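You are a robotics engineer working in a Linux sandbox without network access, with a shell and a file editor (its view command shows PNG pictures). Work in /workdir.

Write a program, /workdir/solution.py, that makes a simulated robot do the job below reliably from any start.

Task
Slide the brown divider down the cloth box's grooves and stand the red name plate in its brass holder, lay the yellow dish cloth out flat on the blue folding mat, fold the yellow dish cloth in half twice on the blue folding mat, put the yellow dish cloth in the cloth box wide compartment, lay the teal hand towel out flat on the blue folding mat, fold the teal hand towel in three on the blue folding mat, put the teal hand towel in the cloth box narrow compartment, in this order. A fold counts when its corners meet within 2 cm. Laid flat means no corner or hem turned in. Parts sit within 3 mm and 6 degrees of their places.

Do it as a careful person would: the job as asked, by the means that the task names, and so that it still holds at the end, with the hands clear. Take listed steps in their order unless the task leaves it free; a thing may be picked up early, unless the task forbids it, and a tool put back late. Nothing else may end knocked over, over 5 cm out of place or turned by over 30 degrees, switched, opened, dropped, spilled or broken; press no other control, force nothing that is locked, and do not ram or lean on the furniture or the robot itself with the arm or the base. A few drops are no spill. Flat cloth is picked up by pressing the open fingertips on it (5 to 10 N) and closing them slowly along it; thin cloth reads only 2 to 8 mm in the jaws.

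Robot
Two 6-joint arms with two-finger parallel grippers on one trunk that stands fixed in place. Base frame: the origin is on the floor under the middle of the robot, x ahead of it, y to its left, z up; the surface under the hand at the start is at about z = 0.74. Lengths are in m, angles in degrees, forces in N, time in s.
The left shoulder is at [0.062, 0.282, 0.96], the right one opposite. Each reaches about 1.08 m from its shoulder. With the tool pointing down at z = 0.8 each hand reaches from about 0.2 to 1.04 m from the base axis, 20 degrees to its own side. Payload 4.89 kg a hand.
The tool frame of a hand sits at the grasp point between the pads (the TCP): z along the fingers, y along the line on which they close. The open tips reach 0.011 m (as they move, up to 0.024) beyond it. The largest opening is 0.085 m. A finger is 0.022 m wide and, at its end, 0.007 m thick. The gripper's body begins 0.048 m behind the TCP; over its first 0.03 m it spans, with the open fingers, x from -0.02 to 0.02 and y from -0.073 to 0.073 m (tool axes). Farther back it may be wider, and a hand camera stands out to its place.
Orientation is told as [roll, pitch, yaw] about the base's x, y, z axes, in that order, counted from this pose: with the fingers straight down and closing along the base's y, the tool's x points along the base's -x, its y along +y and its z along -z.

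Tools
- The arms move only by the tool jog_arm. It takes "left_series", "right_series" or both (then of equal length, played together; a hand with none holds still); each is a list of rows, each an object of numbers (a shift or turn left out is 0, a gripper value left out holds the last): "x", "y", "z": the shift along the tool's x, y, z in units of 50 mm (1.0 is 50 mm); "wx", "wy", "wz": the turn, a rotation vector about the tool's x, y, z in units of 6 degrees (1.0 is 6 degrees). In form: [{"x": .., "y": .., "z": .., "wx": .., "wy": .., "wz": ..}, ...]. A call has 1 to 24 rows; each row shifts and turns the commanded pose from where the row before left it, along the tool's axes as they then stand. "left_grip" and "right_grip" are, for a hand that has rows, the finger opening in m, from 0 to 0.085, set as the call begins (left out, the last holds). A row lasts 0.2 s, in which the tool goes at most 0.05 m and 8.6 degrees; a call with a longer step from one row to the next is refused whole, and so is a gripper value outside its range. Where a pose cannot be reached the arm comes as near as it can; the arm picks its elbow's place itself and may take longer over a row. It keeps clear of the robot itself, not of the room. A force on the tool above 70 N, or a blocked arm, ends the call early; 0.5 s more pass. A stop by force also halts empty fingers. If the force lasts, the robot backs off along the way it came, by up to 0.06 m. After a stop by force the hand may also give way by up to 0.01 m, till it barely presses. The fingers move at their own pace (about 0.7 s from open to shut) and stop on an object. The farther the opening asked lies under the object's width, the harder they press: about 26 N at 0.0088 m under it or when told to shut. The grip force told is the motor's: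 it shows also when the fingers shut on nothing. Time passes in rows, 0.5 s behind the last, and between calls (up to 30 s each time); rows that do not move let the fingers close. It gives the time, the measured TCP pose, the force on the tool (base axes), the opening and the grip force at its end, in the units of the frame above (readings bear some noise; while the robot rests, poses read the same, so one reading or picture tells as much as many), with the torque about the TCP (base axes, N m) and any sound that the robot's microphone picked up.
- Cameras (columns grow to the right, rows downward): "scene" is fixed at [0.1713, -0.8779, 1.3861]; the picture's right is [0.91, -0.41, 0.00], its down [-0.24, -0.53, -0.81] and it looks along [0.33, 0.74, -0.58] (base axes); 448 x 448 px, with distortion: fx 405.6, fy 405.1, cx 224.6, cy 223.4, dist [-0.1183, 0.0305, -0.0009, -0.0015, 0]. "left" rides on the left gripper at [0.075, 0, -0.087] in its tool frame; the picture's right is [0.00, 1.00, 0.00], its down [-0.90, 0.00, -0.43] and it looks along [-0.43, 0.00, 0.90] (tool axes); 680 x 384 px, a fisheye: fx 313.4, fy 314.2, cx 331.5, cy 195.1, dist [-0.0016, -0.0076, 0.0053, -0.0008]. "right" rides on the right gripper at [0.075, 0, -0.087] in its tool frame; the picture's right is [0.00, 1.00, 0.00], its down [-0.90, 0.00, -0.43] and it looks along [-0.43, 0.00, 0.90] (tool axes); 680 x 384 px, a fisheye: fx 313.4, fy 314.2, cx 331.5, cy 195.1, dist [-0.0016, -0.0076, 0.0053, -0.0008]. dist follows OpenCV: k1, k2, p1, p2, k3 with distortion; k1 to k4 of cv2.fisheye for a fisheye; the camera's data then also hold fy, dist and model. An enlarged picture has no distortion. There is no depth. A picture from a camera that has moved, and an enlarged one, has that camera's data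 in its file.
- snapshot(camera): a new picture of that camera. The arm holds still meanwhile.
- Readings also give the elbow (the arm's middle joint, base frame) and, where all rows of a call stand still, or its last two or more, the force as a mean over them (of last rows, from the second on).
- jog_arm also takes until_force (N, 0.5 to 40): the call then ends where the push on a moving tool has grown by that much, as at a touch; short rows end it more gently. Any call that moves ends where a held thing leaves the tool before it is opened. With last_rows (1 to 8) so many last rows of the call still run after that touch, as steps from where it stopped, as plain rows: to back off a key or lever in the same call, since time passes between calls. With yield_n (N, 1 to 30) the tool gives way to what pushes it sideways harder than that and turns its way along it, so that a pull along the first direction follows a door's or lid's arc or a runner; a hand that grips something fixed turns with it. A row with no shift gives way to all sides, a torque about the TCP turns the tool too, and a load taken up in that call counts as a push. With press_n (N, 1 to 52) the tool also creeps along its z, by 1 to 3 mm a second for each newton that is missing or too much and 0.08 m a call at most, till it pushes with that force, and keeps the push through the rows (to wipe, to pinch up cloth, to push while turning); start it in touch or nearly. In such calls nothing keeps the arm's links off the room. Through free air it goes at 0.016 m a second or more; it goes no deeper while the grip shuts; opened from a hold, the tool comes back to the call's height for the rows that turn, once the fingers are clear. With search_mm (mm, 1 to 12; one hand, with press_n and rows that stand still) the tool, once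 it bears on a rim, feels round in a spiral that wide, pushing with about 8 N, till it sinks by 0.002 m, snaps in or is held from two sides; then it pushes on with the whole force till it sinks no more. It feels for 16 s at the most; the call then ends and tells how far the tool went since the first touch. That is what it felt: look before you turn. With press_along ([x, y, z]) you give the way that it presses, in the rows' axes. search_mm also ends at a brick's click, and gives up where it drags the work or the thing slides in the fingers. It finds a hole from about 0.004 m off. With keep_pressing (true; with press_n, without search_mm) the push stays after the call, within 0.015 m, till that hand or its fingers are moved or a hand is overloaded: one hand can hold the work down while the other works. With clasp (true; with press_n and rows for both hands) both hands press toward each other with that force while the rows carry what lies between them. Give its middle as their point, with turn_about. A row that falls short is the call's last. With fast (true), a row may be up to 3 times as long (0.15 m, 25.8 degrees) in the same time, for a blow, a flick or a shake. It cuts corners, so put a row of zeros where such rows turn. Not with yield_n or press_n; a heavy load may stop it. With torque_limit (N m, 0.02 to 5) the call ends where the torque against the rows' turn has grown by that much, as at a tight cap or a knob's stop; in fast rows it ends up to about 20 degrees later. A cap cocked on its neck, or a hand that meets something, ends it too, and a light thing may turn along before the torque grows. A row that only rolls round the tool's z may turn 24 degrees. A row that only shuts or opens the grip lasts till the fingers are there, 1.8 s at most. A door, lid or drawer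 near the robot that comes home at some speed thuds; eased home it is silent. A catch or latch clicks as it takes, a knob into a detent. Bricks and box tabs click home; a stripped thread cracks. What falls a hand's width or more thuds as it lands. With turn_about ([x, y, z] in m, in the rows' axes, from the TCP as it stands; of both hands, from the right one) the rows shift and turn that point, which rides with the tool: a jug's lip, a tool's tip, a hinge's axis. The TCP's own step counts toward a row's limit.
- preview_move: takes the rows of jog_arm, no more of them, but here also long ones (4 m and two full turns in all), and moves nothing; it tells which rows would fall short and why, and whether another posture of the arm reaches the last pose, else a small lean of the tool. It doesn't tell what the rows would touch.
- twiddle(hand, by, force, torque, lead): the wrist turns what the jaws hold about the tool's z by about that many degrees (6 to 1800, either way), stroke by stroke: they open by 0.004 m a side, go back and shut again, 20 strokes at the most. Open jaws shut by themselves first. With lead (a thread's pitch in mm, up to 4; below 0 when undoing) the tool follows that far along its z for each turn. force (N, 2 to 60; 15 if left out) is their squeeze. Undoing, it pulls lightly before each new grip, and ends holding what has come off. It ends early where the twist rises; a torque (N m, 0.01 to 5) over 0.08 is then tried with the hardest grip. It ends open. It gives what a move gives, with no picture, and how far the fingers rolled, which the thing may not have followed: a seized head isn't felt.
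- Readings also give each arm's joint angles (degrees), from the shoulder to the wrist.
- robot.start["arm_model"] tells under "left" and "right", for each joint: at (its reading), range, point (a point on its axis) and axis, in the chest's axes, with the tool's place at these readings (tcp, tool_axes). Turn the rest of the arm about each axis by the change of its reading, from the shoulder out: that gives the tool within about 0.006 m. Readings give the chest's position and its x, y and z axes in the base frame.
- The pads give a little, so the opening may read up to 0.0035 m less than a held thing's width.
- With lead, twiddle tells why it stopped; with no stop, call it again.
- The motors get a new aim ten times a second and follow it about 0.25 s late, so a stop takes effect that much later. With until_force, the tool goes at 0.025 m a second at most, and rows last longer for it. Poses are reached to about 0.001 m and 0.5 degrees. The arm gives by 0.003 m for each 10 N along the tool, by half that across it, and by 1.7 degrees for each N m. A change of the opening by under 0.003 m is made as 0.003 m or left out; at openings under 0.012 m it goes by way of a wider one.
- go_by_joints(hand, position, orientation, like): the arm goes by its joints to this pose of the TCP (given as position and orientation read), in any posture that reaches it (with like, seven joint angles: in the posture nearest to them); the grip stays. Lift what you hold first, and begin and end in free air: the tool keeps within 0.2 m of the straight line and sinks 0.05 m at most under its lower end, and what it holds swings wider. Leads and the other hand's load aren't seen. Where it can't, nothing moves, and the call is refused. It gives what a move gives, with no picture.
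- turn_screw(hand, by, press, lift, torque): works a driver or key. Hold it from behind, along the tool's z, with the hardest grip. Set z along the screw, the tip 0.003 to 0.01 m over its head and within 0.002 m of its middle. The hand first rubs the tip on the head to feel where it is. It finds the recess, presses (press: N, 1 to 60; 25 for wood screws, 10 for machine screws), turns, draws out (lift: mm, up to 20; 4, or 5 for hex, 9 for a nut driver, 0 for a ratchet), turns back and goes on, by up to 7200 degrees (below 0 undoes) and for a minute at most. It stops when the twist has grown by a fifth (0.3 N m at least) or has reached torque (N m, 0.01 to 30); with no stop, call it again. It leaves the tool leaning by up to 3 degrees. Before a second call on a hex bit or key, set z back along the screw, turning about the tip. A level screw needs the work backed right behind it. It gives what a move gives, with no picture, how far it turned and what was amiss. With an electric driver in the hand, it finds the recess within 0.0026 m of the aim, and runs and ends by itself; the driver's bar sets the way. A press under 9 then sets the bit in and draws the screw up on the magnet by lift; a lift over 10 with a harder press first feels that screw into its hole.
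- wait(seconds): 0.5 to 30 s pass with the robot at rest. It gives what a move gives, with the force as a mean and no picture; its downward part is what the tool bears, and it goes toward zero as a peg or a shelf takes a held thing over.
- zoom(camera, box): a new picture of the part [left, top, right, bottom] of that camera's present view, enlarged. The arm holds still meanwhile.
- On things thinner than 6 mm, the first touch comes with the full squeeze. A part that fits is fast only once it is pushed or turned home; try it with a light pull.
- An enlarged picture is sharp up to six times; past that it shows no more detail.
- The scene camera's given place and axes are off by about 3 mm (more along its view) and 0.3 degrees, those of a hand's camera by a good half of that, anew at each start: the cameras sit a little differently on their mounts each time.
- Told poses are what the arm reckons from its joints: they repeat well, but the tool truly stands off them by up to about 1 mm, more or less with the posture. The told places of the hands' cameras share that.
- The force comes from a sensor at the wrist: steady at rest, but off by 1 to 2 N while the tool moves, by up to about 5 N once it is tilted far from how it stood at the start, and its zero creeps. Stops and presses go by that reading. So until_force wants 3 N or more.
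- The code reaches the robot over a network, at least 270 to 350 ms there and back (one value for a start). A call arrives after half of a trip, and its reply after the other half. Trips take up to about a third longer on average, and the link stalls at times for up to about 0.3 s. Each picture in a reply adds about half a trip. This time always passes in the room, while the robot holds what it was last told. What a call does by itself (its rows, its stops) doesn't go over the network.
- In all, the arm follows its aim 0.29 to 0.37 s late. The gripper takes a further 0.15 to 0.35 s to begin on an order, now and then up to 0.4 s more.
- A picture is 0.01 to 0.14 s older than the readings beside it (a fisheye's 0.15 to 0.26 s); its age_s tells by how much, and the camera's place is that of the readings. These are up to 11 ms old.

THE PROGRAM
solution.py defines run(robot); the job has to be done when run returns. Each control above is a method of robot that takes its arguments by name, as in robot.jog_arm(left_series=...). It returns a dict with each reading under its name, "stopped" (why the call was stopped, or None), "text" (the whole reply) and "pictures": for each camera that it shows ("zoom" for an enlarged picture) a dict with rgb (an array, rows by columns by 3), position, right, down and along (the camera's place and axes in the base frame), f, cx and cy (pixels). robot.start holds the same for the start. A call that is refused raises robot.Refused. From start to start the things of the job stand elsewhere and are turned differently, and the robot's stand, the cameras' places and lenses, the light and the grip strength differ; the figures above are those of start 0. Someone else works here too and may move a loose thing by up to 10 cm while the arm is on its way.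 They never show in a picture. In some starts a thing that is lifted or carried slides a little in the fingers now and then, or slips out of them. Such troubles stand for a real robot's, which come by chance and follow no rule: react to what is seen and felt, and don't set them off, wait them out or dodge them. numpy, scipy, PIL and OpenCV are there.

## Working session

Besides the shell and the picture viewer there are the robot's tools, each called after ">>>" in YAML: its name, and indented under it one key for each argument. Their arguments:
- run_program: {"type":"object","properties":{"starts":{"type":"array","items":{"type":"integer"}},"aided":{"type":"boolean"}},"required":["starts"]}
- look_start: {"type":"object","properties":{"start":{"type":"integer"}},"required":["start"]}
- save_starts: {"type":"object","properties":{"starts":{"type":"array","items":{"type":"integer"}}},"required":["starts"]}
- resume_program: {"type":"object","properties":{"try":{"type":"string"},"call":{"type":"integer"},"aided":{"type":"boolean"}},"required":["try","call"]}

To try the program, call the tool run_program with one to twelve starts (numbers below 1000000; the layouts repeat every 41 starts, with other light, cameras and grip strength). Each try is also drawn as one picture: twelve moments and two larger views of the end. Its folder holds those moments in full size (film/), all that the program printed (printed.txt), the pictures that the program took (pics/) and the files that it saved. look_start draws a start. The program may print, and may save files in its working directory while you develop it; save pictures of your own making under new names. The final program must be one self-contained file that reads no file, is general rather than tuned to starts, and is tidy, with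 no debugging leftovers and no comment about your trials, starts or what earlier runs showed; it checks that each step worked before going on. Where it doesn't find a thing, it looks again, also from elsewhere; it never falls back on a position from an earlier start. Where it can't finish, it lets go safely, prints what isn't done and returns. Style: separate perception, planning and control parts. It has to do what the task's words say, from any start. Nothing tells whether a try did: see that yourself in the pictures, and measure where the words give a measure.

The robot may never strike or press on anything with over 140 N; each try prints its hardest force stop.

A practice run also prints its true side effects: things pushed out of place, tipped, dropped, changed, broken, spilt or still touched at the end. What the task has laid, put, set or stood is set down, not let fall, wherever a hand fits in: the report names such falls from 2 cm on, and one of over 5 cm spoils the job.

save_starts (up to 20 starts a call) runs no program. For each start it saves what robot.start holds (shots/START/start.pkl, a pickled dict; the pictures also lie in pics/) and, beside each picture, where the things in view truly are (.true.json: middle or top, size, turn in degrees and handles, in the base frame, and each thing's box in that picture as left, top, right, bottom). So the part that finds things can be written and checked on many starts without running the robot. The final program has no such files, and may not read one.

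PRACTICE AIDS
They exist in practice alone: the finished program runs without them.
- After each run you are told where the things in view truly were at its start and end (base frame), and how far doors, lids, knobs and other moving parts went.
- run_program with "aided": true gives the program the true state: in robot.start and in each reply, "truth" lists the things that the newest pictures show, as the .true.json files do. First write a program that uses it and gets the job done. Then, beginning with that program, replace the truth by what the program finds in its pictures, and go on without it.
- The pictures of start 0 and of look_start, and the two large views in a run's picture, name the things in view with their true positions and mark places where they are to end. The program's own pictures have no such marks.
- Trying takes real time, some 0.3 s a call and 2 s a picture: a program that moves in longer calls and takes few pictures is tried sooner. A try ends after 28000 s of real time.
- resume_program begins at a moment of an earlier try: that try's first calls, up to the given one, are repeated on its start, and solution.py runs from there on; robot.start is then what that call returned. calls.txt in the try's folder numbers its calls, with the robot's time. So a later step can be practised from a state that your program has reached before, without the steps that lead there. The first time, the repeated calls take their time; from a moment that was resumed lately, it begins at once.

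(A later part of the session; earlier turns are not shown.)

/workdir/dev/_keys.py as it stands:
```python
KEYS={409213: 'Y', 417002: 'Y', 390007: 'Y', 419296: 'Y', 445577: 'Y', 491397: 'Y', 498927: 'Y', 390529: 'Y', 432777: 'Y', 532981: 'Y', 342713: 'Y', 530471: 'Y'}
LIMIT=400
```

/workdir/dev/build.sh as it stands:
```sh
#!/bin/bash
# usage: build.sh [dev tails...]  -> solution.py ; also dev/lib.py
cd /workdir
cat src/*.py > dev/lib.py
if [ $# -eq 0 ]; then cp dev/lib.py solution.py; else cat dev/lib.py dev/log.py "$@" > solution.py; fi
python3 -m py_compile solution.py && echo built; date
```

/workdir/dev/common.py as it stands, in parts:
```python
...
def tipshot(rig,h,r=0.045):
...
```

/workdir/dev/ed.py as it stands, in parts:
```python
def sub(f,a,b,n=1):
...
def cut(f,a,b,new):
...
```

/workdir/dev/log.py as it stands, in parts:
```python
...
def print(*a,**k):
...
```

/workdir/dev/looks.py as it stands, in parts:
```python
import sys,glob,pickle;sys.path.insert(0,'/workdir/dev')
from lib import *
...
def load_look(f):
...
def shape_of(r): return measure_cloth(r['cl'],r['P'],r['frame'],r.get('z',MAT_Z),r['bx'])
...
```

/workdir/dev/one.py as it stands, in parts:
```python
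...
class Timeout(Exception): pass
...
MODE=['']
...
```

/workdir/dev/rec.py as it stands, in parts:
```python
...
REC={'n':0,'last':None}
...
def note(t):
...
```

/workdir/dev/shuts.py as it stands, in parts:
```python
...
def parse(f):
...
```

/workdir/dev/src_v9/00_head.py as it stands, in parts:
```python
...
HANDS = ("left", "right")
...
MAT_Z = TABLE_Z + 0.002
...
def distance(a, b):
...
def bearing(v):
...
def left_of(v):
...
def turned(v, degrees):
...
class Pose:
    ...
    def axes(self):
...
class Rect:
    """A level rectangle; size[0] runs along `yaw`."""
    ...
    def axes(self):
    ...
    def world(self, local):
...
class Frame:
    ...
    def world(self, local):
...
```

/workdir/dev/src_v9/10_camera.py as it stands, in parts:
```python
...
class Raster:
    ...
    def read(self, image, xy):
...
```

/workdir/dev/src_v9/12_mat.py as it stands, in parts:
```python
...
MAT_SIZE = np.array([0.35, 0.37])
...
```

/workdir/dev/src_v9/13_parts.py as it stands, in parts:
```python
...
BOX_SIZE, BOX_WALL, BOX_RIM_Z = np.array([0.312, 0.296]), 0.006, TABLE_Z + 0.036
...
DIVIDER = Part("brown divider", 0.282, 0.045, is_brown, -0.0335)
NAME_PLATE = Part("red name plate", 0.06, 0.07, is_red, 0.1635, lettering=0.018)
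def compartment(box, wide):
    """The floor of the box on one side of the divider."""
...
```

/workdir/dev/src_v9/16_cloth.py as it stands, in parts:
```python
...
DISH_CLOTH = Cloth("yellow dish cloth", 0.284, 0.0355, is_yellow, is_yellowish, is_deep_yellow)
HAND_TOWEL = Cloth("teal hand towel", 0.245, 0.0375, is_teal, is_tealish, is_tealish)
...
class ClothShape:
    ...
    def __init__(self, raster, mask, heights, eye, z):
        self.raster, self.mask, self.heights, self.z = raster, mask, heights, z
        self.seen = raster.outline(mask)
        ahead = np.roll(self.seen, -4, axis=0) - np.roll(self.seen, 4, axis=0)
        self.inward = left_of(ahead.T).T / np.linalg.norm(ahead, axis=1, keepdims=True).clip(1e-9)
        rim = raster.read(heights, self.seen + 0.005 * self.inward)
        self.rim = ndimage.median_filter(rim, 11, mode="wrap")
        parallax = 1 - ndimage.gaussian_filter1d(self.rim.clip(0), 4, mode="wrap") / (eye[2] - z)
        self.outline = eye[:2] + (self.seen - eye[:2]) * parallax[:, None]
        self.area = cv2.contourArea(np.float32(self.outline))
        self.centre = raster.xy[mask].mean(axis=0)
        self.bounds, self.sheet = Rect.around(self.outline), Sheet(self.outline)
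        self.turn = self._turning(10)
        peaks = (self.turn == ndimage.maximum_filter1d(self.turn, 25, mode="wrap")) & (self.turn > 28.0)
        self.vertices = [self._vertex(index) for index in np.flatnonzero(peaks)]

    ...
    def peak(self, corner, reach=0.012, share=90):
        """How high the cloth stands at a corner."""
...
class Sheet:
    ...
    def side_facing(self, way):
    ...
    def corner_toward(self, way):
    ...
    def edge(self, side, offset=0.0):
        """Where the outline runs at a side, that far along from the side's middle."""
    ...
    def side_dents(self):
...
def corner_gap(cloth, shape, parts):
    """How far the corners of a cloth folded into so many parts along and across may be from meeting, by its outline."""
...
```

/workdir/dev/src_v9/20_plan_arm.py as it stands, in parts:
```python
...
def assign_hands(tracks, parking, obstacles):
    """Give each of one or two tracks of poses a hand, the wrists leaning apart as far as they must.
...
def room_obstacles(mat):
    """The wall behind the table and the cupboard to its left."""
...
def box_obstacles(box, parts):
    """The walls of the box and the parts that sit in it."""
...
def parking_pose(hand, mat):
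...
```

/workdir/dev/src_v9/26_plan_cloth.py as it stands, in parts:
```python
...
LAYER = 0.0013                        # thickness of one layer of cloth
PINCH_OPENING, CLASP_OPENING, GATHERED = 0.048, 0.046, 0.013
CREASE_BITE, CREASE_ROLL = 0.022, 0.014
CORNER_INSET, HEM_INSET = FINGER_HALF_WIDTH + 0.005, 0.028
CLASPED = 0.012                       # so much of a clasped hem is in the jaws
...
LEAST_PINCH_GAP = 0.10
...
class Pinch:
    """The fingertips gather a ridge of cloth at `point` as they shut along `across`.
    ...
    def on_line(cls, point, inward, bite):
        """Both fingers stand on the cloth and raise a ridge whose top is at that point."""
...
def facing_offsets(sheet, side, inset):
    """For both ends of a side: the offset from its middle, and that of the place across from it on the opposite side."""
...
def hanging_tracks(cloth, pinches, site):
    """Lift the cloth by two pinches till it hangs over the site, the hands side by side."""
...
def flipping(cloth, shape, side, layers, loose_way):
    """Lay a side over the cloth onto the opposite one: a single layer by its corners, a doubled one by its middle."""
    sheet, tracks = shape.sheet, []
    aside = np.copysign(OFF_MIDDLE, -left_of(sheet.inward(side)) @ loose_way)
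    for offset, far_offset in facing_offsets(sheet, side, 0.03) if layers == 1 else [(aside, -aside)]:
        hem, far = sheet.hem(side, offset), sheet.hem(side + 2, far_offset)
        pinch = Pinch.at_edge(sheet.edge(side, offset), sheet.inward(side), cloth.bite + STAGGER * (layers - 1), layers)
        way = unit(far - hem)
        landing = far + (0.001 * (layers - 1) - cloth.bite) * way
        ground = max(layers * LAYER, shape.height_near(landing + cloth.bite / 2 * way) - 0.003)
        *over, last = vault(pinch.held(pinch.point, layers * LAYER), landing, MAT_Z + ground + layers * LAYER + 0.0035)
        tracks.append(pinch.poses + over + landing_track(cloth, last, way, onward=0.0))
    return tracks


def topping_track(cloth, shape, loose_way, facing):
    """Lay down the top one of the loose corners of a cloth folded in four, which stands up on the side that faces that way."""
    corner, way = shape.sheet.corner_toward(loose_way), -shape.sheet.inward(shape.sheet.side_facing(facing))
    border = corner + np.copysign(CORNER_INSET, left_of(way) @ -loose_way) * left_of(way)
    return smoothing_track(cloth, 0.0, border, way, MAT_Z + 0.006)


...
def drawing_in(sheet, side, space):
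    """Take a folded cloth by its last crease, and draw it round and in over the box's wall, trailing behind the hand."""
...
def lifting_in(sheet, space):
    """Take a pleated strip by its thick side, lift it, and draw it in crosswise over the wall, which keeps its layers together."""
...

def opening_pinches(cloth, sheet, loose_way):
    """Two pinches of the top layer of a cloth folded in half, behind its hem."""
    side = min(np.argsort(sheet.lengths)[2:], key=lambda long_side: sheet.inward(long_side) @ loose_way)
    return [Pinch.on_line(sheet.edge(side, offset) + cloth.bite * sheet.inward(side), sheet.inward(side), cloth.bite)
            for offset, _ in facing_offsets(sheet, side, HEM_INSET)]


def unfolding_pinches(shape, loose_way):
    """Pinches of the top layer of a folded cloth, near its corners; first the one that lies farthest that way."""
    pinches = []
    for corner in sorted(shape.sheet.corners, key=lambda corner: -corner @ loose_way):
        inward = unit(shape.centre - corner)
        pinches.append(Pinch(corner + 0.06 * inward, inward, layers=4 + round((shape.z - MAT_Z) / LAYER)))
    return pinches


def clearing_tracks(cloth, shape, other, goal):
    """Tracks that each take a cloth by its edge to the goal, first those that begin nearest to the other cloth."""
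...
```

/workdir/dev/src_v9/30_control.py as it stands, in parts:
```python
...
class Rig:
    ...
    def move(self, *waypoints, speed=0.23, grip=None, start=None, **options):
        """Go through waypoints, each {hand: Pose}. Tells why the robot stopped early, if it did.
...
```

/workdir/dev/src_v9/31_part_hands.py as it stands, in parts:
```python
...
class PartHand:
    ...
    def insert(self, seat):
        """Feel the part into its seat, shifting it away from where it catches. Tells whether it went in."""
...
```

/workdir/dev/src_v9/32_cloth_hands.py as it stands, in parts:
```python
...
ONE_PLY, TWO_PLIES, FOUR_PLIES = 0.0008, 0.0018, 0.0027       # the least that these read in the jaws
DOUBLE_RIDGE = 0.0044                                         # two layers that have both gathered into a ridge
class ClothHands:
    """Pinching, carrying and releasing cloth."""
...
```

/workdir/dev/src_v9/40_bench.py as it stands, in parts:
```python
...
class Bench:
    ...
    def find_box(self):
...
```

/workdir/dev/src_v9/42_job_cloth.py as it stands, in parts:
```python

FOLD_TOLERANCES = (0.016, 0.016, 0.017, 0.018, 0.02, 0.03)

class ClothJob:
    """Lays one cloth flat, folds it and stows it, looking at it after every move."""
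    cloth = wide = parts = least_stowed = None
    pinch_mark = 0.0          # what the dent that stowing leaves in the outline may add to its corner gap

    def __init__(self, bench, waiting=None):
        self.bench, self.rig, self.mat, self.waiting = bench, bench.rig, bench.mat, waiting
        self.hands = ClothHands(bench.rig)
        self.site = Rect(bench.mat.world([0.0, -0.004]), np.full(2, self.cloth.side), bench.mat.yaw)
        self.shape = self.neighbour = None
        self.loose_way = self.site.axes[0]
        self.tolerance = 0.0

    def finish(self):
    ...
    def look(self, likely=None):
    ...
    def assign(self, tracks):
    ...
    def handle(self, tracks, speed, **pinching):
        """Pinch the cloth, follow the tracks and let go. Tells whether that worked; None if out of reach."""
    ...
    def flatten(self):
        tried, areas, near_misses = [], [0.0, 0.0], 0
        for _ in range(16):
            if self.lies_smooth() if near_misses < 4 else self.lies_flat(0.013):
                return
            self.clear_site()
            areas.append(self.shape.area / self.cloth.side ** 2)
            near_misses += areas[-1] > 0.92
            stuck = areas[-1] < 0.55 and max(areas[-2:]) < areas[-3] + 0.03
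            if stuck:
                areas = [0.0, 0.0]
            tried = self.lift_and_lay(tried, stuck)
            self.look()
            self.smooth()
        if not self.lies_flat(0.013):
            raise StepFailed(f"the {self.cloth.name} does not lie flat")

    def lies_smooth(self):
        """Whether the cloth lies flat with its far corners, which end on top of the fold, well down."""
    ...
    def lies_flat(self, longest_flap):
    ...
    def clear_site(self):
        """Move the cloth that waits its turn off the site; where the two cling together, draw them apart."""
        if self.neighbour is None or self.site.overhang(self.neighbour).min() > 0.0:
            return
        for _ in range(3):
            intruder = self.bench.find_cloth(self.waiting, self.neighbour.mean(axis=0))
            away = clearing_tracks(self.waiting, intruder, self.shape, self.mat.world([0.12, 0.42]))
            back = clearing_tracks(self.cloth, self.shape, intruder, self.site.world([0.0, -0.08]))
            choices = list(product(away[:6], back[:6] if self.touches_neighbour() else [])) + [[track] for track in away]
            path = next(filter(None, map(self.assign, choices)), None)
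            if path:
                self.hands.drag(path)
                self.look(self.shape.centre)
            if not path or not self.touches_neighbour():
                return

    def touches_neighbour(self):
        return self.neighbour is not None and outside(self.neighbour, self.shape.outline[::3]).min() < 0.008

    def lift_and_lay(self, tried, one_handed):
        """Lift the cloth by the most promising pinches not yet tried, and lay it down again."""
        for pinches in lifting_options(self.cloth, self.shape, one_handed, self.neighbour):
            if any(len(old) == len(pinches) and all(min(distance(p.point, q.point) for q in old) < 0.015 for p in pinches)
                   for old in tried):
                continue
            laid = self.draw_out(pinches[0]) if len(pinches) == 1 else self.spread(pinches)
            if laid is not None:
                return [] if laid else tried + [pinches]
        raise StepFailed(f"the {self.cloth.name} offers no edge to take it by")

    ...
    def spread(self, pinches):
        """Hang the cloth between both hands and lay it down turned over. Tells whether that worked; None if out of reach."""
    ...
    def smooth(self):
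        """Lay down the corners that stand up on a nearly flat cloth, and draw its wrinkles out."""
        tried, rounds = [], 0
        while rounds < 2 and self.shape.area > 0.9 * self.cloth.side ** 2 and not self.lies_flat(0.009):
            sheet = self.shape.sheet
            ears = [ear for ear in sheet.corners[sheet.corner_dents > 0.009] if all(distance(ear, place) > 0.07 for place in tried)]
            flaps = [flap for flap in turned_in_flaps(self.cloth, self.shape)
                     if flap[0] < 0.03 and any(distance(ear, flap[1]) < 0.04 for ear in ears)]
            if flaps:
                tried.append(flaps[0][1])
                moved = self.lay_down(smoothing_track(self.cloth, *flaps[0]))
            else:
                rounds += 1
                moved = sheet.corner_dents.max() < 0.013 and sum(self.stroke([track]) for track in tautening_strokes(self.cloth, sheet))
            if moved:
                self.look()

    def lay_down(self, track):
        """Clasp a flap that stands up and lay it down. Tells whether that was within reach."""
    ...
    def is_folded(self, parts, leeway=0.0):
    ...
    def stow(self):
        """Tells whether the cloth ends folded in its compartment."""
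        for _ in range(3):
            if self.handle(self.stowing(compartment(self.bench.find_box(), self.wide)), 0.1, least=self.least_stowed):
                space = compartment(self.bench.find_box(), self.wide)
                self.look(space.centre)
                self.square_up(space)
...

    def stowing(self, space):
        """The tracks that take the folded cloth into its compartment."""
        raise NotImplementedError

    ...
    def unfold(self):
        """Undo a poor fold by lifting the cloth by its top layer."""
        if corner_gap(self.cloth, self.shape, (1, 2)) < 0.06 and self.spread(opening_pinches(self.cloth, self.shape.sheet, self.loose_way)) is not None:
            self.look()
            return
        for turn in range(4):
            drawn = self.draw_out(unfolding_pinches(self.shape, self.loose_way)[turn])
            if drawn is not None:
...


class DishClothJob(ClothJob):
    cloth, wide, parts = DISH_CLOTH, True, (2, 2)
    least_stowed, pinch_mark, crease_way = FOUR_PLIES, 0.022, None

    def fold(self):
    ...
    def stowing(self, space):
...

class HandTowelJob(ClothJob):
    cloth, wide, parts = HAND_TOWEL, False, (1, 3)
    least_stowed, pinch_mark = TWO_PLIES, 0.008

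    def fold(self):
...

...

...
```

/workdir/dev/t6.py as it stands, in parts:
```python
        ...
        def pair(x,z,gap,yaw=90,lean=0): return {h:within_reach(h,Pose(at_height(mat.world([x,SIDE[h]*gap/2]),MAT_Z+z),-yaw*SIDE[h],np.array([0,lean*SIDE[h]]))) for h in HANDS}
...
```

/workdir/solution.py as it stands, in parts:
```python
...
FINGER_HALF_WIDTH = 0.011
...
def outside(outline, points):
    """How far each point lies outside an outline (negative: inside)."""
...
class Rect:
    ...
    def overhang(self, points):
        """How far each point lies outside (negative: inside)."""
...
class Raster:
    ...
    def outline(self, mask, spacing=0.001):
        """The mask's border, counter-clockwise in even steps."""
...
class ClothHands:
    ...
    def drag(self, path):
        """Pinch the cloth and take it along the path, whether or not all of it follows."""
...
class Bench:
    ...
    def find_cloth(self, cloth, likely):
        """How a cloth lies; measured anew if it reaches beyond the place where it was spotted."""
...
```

```bash
cd /workdir; python3 - <<'E'
import sys;sys.path.insert(0,'dev')
from ed import *
f='42_job_cloth.py'
sub(f,'FOLD_TOLERANCES = (0.016, 0.016, 0.017, 0.018, 0.02, 0.03)','FOLD_TOLERANCES = (0.016, 0.017, 0.018, 0.02, 0.02, 0.02)     # of one attempt after another\nMOST_LIFTS = 20')
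sub(f,'''        self.loose_way = self.site.axes[0]
        self.tolerance = 0.0
''','''        self.hem_way = self.loose_way = self.site.axes[0]     # where the top hem and the loose corners of a fold lie
        self.tolerance, self.lifts = 0.0, 0
''')
sub(f,'''        for _ in range(16):
            if self.lies_smooth()''','''        for self.lifts in range(self.lifts, MOST_LIFTS):
            if self.lies_smooth()''')
sub(f,'''            choices = list(product(away[:6], back[:6] if self.touches_neighbour() else [])) + [[track] for track in away]
            path = next(filter(None, map(self.assign, choices)), None)
''','''            choices = (parting_pairs(away, back) if self.touches_neighbour() else []) + [[track] for track in away]
            path = next(filter(None, map(self.assign, choices)), None)
''')
sub(f,'self.shape.area > 0.9 * self.cloth.side ** 2 and not self.lies_flat(0.009)','self.shape.area > 0.945 * self.cloth.side ** 2 and not self.lies_flat(0.009)')
cut(f,'''        if corner_gap(self.cloth, self.shape, (1, 2)) < 0.06 and''','''        for turn in range(4):''','''        if self.shape.sheet.side_dents.max() < 0.015:
            opened = self.spread(opening_pinches(self.cloth, self.shape, self.hem_way, self.loose_way))
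            if opened is not None:
                self.look(None if opened else self.shape.centre)
            if opened:
                return
''')
cut(f,'''    least_stowed, pinch_mark, crease_way''','''class HandTowelJob''','''    least_stowed, pinch_mark = FOUR_PLIES, 0.022

    def fold(self):
        """Tells whether the cloth ends folded in half twice."""
        ahead, left = self.site.axes
        way = left if self.assign(self.flip_tracks(left, 1)) else -left
        self.hem_way, self.loose_way = way, way - ahead
        for _ in range(2):
            if self.lies_flat(0.013):
                self.flip(way, layers=1)
        for end in (-ahead, ahead, -ahead):
            if self.is_folded((1, 2), 0.02):
                self.loose_way = way + end
                self.flip(end, layers=2)
        self.square_up(self.site)
        return self.is_folded(self.parts, 0.008) and self.corners_are_down() and self.shape.loft < self.tolerance + 0.01

    def flip_tracks(self, way, layers):
        return flipping(self.cloth, self.shape, self.shape.sheet.side_facing(-way), layers, self.loose_way)

    def flip(self, way, layers):
        """Lay a side of the cloth that way onto the opposite one."""
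        if self.handle(self.flip_tracks(way, layers), 0.15, least=ONE_PLY if layers == 1 else DOUBLE_RIDGE):
            self.hem_way = way
        self.look()

    def put_in(self, space):
        tracks = drawing_in(self.shape.sheet, self.shape.sheet.side_facing(-self.hem_way), space)
        if not self.handle(tracks, 0.1, least=FOUR_PLIES):
            return False
        turn = bearing(space.axes[1]) - bearing(self.hem_way)
        self.hem_way, self.loose_way = turned(self.hem_way, turn), turned(self.loose_way, turn)
        return True

    def square_up(self, space):
        for _ in range(2):
            if self.is_folded(self.parts, 0.02) and not self.corners_are_down():
                if self.lay_down(topping_track(self.cloth, self.shape, self.hem_way, self.loose_way)):
                    self.look(space.centre)

    def corners_are_down(self):
        return self.shape.peak(self.shape.sheet.corner_toward(self.loose_way)) < self.tolerance + 0.0035


''')
sub(f,'''    cloth, wide, parts = DISH_CLOTH, True, (2, 2)
    least_stowed, pinch_mark = FOUR_PLIES, 0.022
''','''    cloth, wide, parts, pinch_mark = DISH_CLOTH, True, (2, 2), 0.022
''')
sub(f,'''    cloth, wide, parts = HAND_TOWEL, False, (1, 3)
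    least_stowed, pinch_mark = TWO_PLIES, 0.008
''','''    cloth, wide, parts, pinch_mark = HAND_TOWEL, False, (1, 3), 0.008
''')
sub(f,'cloth = wide = parts = least_stowed = None','cloth = wide = parts = None')
sub(f,'if self.handle(self.stowing(compartment(self.bench.find_box(), self.wide)), 0.1, least=self.least_stowed):','if self.put_in(compartment(self.bench.find_box(), self.wide)):')
sub(f,'''    def stowing(self, space):
        """The tracks that take the folded cloth into its compartment."""''','''    def put_in(self, space):
        """Take the folded cloth into that space. Tells whether it got there."""''')
sub(f,'''    def stowing(self, space):
        return lifting_in(self.shape.sheet, space)''','''    def put_in(self, space):
        return self.handle(lifting_in(self.shape.sheet, space), 0.1, least=TWO_PLIES)''')
f='16_cloth.py'
sub(f,'''        self.centre = raster.xy[mask].mean(axis=0)
''','''        self.centre, self.loft = raster.xy[mask].mean(axis=0), float(np.percentile(heights[mask], 99))
''')
f='26_plan_cloth.py'
cut(f,'def topping_track','    border = corner','''def topping_track(cloth, shape, hem_way, loose_way):
    """Lay down the top one of the loose corners of a cloth folded in four."""
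    corner, way = shape.sheet.corner_toward(loose_way), -shape.sheet.inward(shape.sheet.side_facing(hem_way))
''')
cut(f,'def opening_pinches','def unfolding_pinches','''def layers_under_hand(cloth, shape):
    """How high over the mat, in layers, a finger stands that presses on the folded cloth."""
    return round(cloth.side ** 2 / shape.area + (shape.z - MAT_Z) / LAYER)


def opening_pinches(cloth, shape, hem_way, loose_way):
    """Two pinches of the top layer of a folded cloth, behind its hem."""
    sheet, side = shape.sheet, shape.sheet.side_facing(hem_way)
    inward, room = sheet.inward(side), sheet.lengths[side] / 2 - HEM_INSET
    half = max(room, LEAST_PINCH_GAP / 2)
    aside = np.copysign(half - room, -left_of(inward) @ loose_way)
    return [replace(Pinch.on_line(sheet.edge(side, aside + end * half) + cloth.bite * inward, inward, cloth.bite),
                    layers=layers_under_hand(cloth, shape)) for end in (-1, 1)]


''')
sub(f,'layers=4 + round((shape.z - MAT_Z) / LAYER)))','layers=layers_under_hand(cloth, shape)))')
sub(f,'def unfolding_pinches(shape, loose_way):','def unfolding_pinches(cloth, shape, loose_way):')
sub('42_job_cloth.py','unfolding_pinches(self.shape, self.loose_way)','unfolding_pinches(self.cloth, self.shape, self.loose_way)')
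s=open('src/'+f).read().rstrip('\n')+'''


def parting_pairs(tracks, others):
    """Pairs of a track of each kind that leave the hands room at their beginnings, the closest first."""
    pairs = [(distance(track[0].tip, other[0].tip), track, other) for track, other in product(tracks, others)
             if track[0].tip[1] > other[0].tip[1] - 0.03]
    return [[track, other] for gap, track, other in sorted(pairs, key=lambda pair: pair[0]) if gap > 0.14][:60:3]
'''
open('src/'+f,'w').write(s)
E
dev/build.sh; cat > dev/t23.py <<'E'
import sys,glob,pickle,time;sys.path.insert(0,'/workdir/dev')
from looks import *
mat=Rect(np.array([0.627,-0.13]),MAT_SIZE,0.0);box=Rect(mat.world([0.0075,-0.35]),BOX_SIZE,0.)
obs=room_obstacles(mat)+box_obstacles(box,[DIVIDER,NAME_PLATE]);park={h:parking_pose(h,mat) for h in HANDS}
for a,b in ((2,3),(5,6),(8,10),(12,13),(14,15),(16,18)):
    y=shape_of(load_look('runs/077_start23/look_%02d.pkl'%a));t=shape_of(load_look('runs/077_start23/look_%02d.pkl'%b))
    t0=time.time()
    away=clearing_tracks(HAND_TOWEL,t,y,mat.world([0.12,0.42]));back=clearing_tracks(DISH_CLOTH,y,t,mat.world([0,-0.08]))
    P=parting_pairs(away,back);ok=[k for k,p in enumerate(P) if assign_hands(p,park,obs)]
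    print(a,len(away),len(back),len(P),ok,round(time.time()-t0,1))
# two-hand unfolding of quarter folds, on all mats
for f in ('runs/077_start48/look_05.pkl','runs/077_start63/look_05.pkl','runs/077_start63/look_03.pkl','runs/075_start40/look_15.pkl','runs/075_start40/look_16.pkl'):
    r=load_look(f);sh=shape_of(r);inbox=r['z']>MAT_Z
    hem=np.array([1.,0]) if r['cloth'][0]=='t' else np.array([0,1.]) if inbox or sh.area>0.03 else np.array([-1.,0])
    P=opening_pinches(r['cl'],sh,hem,np.array([-1.,1]) if not inbox else np.array([1.,1]));o=[]
    for m in ((.52,-.13),(.52,.02),(.57,.07),(.62,-.13),(.67,-.13),(.67,.02)):
        mat=Rect(np.array(m),MAT_SIZE,0.0);box=Rect(mat.world([0.0075,-0.35]),BOX_SIZE,0.)
        obs=room_obstacles(mat)+box_obstacles(box,[DIVIDER,NAME_PLATE]);park={h:parking_pose(h,mat) for h in HANDS}
        Q=[replace(p,point=p.point-r['bx'].centre+box.centre) for p in P]
        path=assign_hands(hanging_tracks(r['cl'],Q,Rect(mat.centre,np.full(2,.284),0.)),park,obs)
        o.append(None if not path else [round(float(np.linalg.norm(p.lean))) for p in path[0].values()])
    print(f,[np.round(1000*(p.point-sh.centre)) for p in P],P[0].layers,o)
E
python3 dev/t23.py
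```

```text
built
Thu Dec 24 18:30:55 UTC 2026
2 24 23 20 [] 1.1
5 11 15 20 [] 1.0
8 17 15 20 [] 0.9
12 23 23 20 [] 1.2
14 25 31 20 [] 1.0
16 17 32 20 [] 0.9
runs/077_start48/look_05.pkl [array([-20.,  59.]), array([-19., -41.])] 4 [[6, 6], [6, 6], [6, 6], [6, 6], [6, 6], [6, 6]]
runs/077_start63/look_05.pkl [array([52., 24.]), array([-48.,  19.])] 7 [None, None, None, None, None, None]
runs/077_start63/look_03.pkl [array([115.,  27.]), array([-117.,   23.])] 2 [[0, 0], [0, 0], [0, 0], [0, 0], [0, 0], [0, 0]]
runs/075_start40/look_15.pkl [array([-16., -97.]), array([-12.,  98.])] 3 [[0, 0], [0, 0], [0, 0], [0, 0], [0, 0], [0, 0]]
runs/075_start40/look_16.pkl [array([ -5., -94.]), array([-10.,  95.])] 6 [None, None, None, None, None, None]
```

```bash
cd /workdir; cat > dev/t23.py <<'E'
import sys,glob,pickle,time;sys.path.insert(0,'/workdir/dev')
from looks import *
mat=Rect(np.array([0.627,-0.13]),MAT_SIZE,0.0);box=Rect(mat.world([0.0075,-0.35]),BOX_SIZE,0.)
obs=room_obstacles(mat)+box_obstacles(box,[DIVIDER,NAME_PLATE]);park={h:parking_pose(h,mat) for h in HANDS}
for a,b in ((2,3),(5,6),(8,10),(12,13),(14,15),(16,18)):
    y=shape_of(load_look('runs/077_start23/look_%02d.pkl'%a));t=shape_of(load_look('runs/077_start23/look_%02d.pkl'%b))
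    for g in ([0.12,0.42],[0.0,0.36],[-0.03,0.33],[0.0,0.3],[-0.05,0.4]):
        away=clearing_tracks(HAND_TOWEL,t,y,mat.world(g));back=clearing_tracks(DISH_CLOTH,y,t,mat.world([0,-0.12]))
        P=parting_pairs(away,back);ok=[k for k,p in enumerate(P) if assign_hands(p,park,obs)]
        print(a,g,len(away),len(back),len(P),ok)
E
python3 dev/t23.py
```

```text
2 [0.12, 0.42] 24 23 20 []
2 [0.0, 0.36] 24 23 20 [2]
2 [-0.03, 0.33] 24 23 20 [0, 2, 9, 10, 11, 12, 14, 15, 18]
2 [0.0, 0.3] 24 23 20 [0, 2, 4, 7, 9, 10, 11, 12, 13, 14, 15, 16, 17, 18]
2 [-0.05, 0.4] 24 23 20 [0, 1, 2, 4, 5, 9, 10, 12, 14, 16, 17]
5 [0.12, 0.42] 11 15 20 []
5 [0.0, 0.36] 11 15 20 []
5 [-0.03, 0.33] 11 15 20 [2, 7, 19]
5 [0.0, 0.3] 11 15 20 [2, 7, 8, 16, 19]
5 [-0.05, 0.4] 11 15 20 []
8 [0.12, 0.42] 17 15 20 []
8 [0.0, 0.36] 17 15 20 []
8 [-0.03, 0.33] 17 15 20 []
8 [0.0, 0.3] 17 15 20 []
8 [-0.05, 0.4] 17 15 20 []
12 [0.12, 0.42] 23 23 20 []
12 [0.0, 0.36] 23 23 20 [9]
12 [-0.03, 0.33] 23 23 20 [0, 1, 2, 3, 4, 5, 6, 7, 8, 9, 10, 11, 12, 13, 14, 15, 16, 17, 18, 19]
12 [0.0, 0.3] 23 23 20 [0, 1, 2, 3, 4, 5, 6, 7, 8, 9, 10, 11, 12, 13, 14, 15, 16, 17, 18, 19]
12 [-0.05, 0.4] 23 23 20 [9, 19]
14 [0.12, 0.42] 25 31 20 []
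14 [0.0, 0.36] 25 31 20 []
14 [-0.03, 0.33] 25 31 20 [1, 2, 3, 4, 6, 7, 8, 9, 11, 12, 13, 14, 15, 16, 19]
14 [0.0, 0.3] 25 31 20 [1, 2, 3, 4, 6, 7, 8, 9, 11, 12, 13, 14, 15, 16, 19]
14 [-0.05, 0.4] 25 31 20 [12]
16 [0.12, 0.42] 17 32 20 []
16 [0.0, 0.36] 17 32 20 []
16 [-0.03, 0.33] 17 32 20 []
16 [0.0, 0.3] 17 32 20 []
16 [-0.05, 0.4] 17 32 20 []
```

```bash
cd /workdir; python3 - <<'E'
import sys;sys.path.insert(0,'dev')
from ed import *
f='42_job_cloth.py'
cut(f,'''        if self.neighbour is None or self.site.overhang(self.neighbour).min() > 0.0:''','''    def lift_and_lay''','''        for _ in range(3):
            if self.neighbour is None or self.site.overhang(self.neighbour).min() > 0.0:
                return
            intruder = self.bench.find_cloth(self.waiting, self.neighbour.mean(axis=0))
            choices = [[track] for track in clearing_tracks(self.waiting, intruder, self.shape, self.mat.world([0.12, 0.42]))]
            if outside(intruder.outline, self.shape.outline[::3]).min() < 0.008:
                choices = parting_pairs(clearing_tracks(self.waiting, intruder, self.shape, self.mat.world([-0.02, 0.32])),
                                        clearing_tracks(self.cloth, self.shape, intruder, self.mat.world([0.0, -0.12]))) + choices
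            path = next(filter(None, map(self.assign, choices)), None)
            if not path:
                return
            self.hands.drag(path)
            self.look(self.shape.centre)

''')
f='26_plan_cloth.py'
sub(f,'CORNER_INSET, HEM_INSET = FINGER_HALF_WIDTH + 0.005, 0.028','CORNER_INSET, HEM_INSET, FOLD_INSET = FINGER_HALF_WIDTH + 0.005, 0.028, 0.03')
sub(f,'facing_offsets(sheet, side, 0.03) if layers','facing_offsets(sheet, side, FOLD_INSET) if layers')
E
cat > dev/force.py <<'E'

# variant by mode: inset; the first quarter fold is always undone
_fo=DishClothJob.fold
def _fo2(self):
    global FOLD_INSET
    FOLD_INSET=int(MODE[0][1:])/1000
    r=_fo(self);note('OK' if r else 'BAD')
    self.n=getattr(self,'n',0)+1
    if self.n>1 and self.shape.area<0.35*.284**2: raise Timeout()
    return False
DishClothJob.fold=_fo2
E
python3 dev/keys.py 620 1:Y45 2:Y62 5:Y45 8:Y62 10:Y45 12:Y62 17:Y62 35:Y62 15:Y45 16:Y45 20:Y62 23:Y45 && dev/b.sh dev/_keys.py dev/one.py dev/force.py && python3 -c "import ast;ast.parse(open('solution.py').read())"; cat dev/dry.py | head -60; cat dev/b.sh
```

```text
[1, 2, 5, 8, 10, 12, 17, 35, 15, 16, 20, 23]
built
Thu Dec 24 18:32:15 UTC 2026
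# fake robot + recorded shapes: exercises the cloth job's branches
import sys,glob,pickle,random,os,traceback;sys.path.insert(0,'/workdir/dev')
from looks import *
import lib
class Fake:
    class Refused(Exception): pass
    def __init__(s):
        s.start=dict(pickle.load(open('/workdir/shots/0/start.pkl','rb')));s.r=dict(s.start);s.n=0
    def jog_arm(s,**a):
        s.n+=1
        assert set(a)<={'left_series','right_series','left_grip','right_grip','press_n','until_force','keep_pressing'},a.keys()
        assert len({len(a[k]) for k in a if 'series' in k})==1
        for h in HANDS:
            if h+'_series' not in a:
                assert h+'_grip' not in a;continue
            rows=a[h+'_series'];assert 1<=len(rows)<=24
            R=Rotation.from_euler('xyz',s.r[h+'_orientation'],degrees=True).as_matrix()@TOOL_DOWN;p=np.array(s.r[h+'_position'],float)
            for q in rows:
                d=np.array([q.get(k,0) for k in 'xyz'])*.05;w=np.array([q.get('w'+k,0) for k in 'xyz'])*6
                assert np.linalg.norm(d)<=.05 and np.linalg.norm(w)<=8.6,(d,w)
                p=p+R@d;R=R@rotation(w)
            s.r[h+'_position']=p.tolist();s.r[h+'_orientation']=Rotation.from_matrix(R@TOOL_DOWN).as_euler('xyz',degrees=True).tolist()
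            s.r[h+'_ft_force']=[0,0,a.get('press_n',0)]
            if h+'_grip' in a:
                assert 0<=a[h+'_grip']<=.085
                s.r[h+'_opening']=a[h+'_grip'] or (0.0029 if random.random()<0.9 or not seed else 0.0)
        return dict(s.r,stopped=None)
    def wait(s,seconds): return dict(s.r,stopped=None)
def seq(d): return [f for f in sorted(glob.glob('/workdir/runs/'+d+'/look*.pkl'))]
CACHE={}
def shp(f):
    if f not in CACHE: CACHE[f]=shape_of(load_look(f))
    return CACHE[f]
hit=set()
def tr(fr,ev,arg):
    if fr.f_code.co_filename.endswith('lib.py') and fr.f_code.co_firstlineno>FIRST:
        def loc(fr,ev,arg): hit.add(fr.f_lineno);return loc
        return loc
SRC=open('/workdir/dev/lib.py').read().split('\n');FIRST=SRC.index('class ClothHands:')
for d,m,J in (('072_start22',(.52,-.03),DishClothJob),('072_start63',(.52,-.03),DishClothJob),('072_start16',(.57,-.03),HandTowelJob),('072_start21',(.57,-.03),HandTowelJob)):
  for seed in range(int(sys.argv[1]) if len(sys.argv)>1 else 2):
    random.seed(seed);F=seq(d);it=iter(F)
    rig=Rig(Fake());b=Bench(rig);b.mat=Rect(np.array(m),MAT_SIZE,0.);b.box=Rect(b.mat.world([.0075,-.35]),BOX_SIZE,0.)
    rig.obstacles=room_obstacles(b.mat)+box_obstacles(b.box,[DIVIDER,NAME_PLATE]);rig.parking={h:parking_pose(h,b.mat) for h in HANDS}
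    b.find_box=lambda:b.box;b.find_cloth=lambda *a,**k:shp(next(it,None) or random.choice(F[1:]))
    lib.spot_cloth=lambda *a:Rect(b.mat.world([0,.35 if random.random()<.8 or not seed else .15]),np.array([.1,.1]),0).corners()
    sys.settrace(tr)
    try: J(b,HAND_TOWEL).finish();print(d,seed,'done',rig.robot.n)
    except StepFailed as e: print(d,seed,e,rig.robot.n)
    withdraw(b);sys.settrace(None)
a=SRC.index('class Bench:');z=SRC.index('class ClothJob:');e=SRC.index('def run(robot):')
for n,l in enumerate(SRC,1):
    if (FIRST<n<a or z<n<e) and n not in hit and l.startswith('        ') and not l.strip().startswith(('"""','else','With','Returns')): print('unrun',n,l)
#!/bin/bash
cd /workdir; dev/build.sh dev/hook.py dev/rec.py dev/common.py "$@"
```

```bash
cd /workdir; dev/build.sh; sed -i 's/(0.0029 if random/(0.0049 if random/' dev/dry.py; timeout 500 python3 dev/dry.py 2 | head -40; dev/b.sh dev/_keys.py dev/one.py dev/force.py
```

```text
built
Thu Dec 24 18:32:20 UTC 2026
072_start22 0 done 88
072_start22 1 the yellow dish cloth offers no edge to take it by 291
072_start63 0 the yellow dish cloth does not lie flat 439
072_start63 1 the yellow dish cloth does not lie neatly folded in its compartment 598
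072_start16 0 done 55
072_start16 1 the teal hand towel offers no edge to take it by 156
072_start21 0 the teal hand towel does not lie neatly folded in its compartment 564
072_start21 1 the teal hand towel does not lie neatly folded in its compartment 571
unrun 1833             self.rig.shift(hands, z=0.002, grip=0.0)
unrun 1843             return None
unrun 1887             return False
unrun 1898         A hand whose end of the hem has lain down by itself holds that end in place meanwhile.
unrun 2259             return False
unrun 2273         raise NotImplementedError
unrun 2294         raise NotImplementedError
unrun 2298         raise NotImplementedError
unrun 2365                 if self.lay_down(topping_track(self.cloth, self.shape, self.hem_way, self.loose_way)):
unrun 2366                     self.look(space.centre)
built
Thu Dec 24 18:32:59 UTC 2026
```

```bash
cd /workdir; ls runs | tail -3; tail -15 solution.py; python3 -c "import ast;ast.parse(open('solution.py').read());print('ok')"
```

```text
077_start6
077_start63
078_start3
    J=DishClothJob(bench,HAND_TOWEL) if mode[0]=='Y' else HandTowelJob(bench,DISH_CLOTH)
    WATCH[0]=J.cloth.name
    try: J.finish();_b.print('DONE')
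    except (StepFailed,Timeout) as e: _b.print('FAILED',e)

# variant by mode: inset; the first quarter fold is always undone
_fo=DishClothJob.fold
def _fo2(self):
    global FOLD_INSET
    FOLD_INSET=int(MODE[0][1:])/1000
    r=_fo(self);note('OK' if r else 'BAD')
    self.n=getattr(self,'n',0)+1
    if self.n>1 and self.shape.area<0.35*.284**2: raise Timeout()
    return False
DishClothJob.fold=_fo2
ok
```

```bash
cd /workdir; grep -n "def keep" -A6 dev/hook.py; cat >> dev/force.py <<'E'
_rl=ClothHands.uncurl
def _rl2(self,path,most=GATHERED,start=None):
    if 'FLIP' in REC['last']['note'] and len(path[0])==2:
        self.rig.move(path[0],speed=0.04,grip=CLASP_OPENING,start=start);start=path[0]
        for h in HANDS: tipshot(self.rig,h,0.05)
    return _rl(self,path,most,start)
ClothHands.uncurl=_rl2
E
dev/b.sh dev/_keys.py dev/one.py dev/force.py
```

```text
34:def keep(d):
35-    im=np.asarray(d['rgb']).astype(np.float32);im=np.clip(im*(215/np.percentile(im,99)),0,255).astype(np.uint8)
36-    cv2.imwrite('shot%03d.jpg'%NCALL[0],im[:,:,::-1])
built
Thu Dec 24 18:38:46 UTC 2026
```

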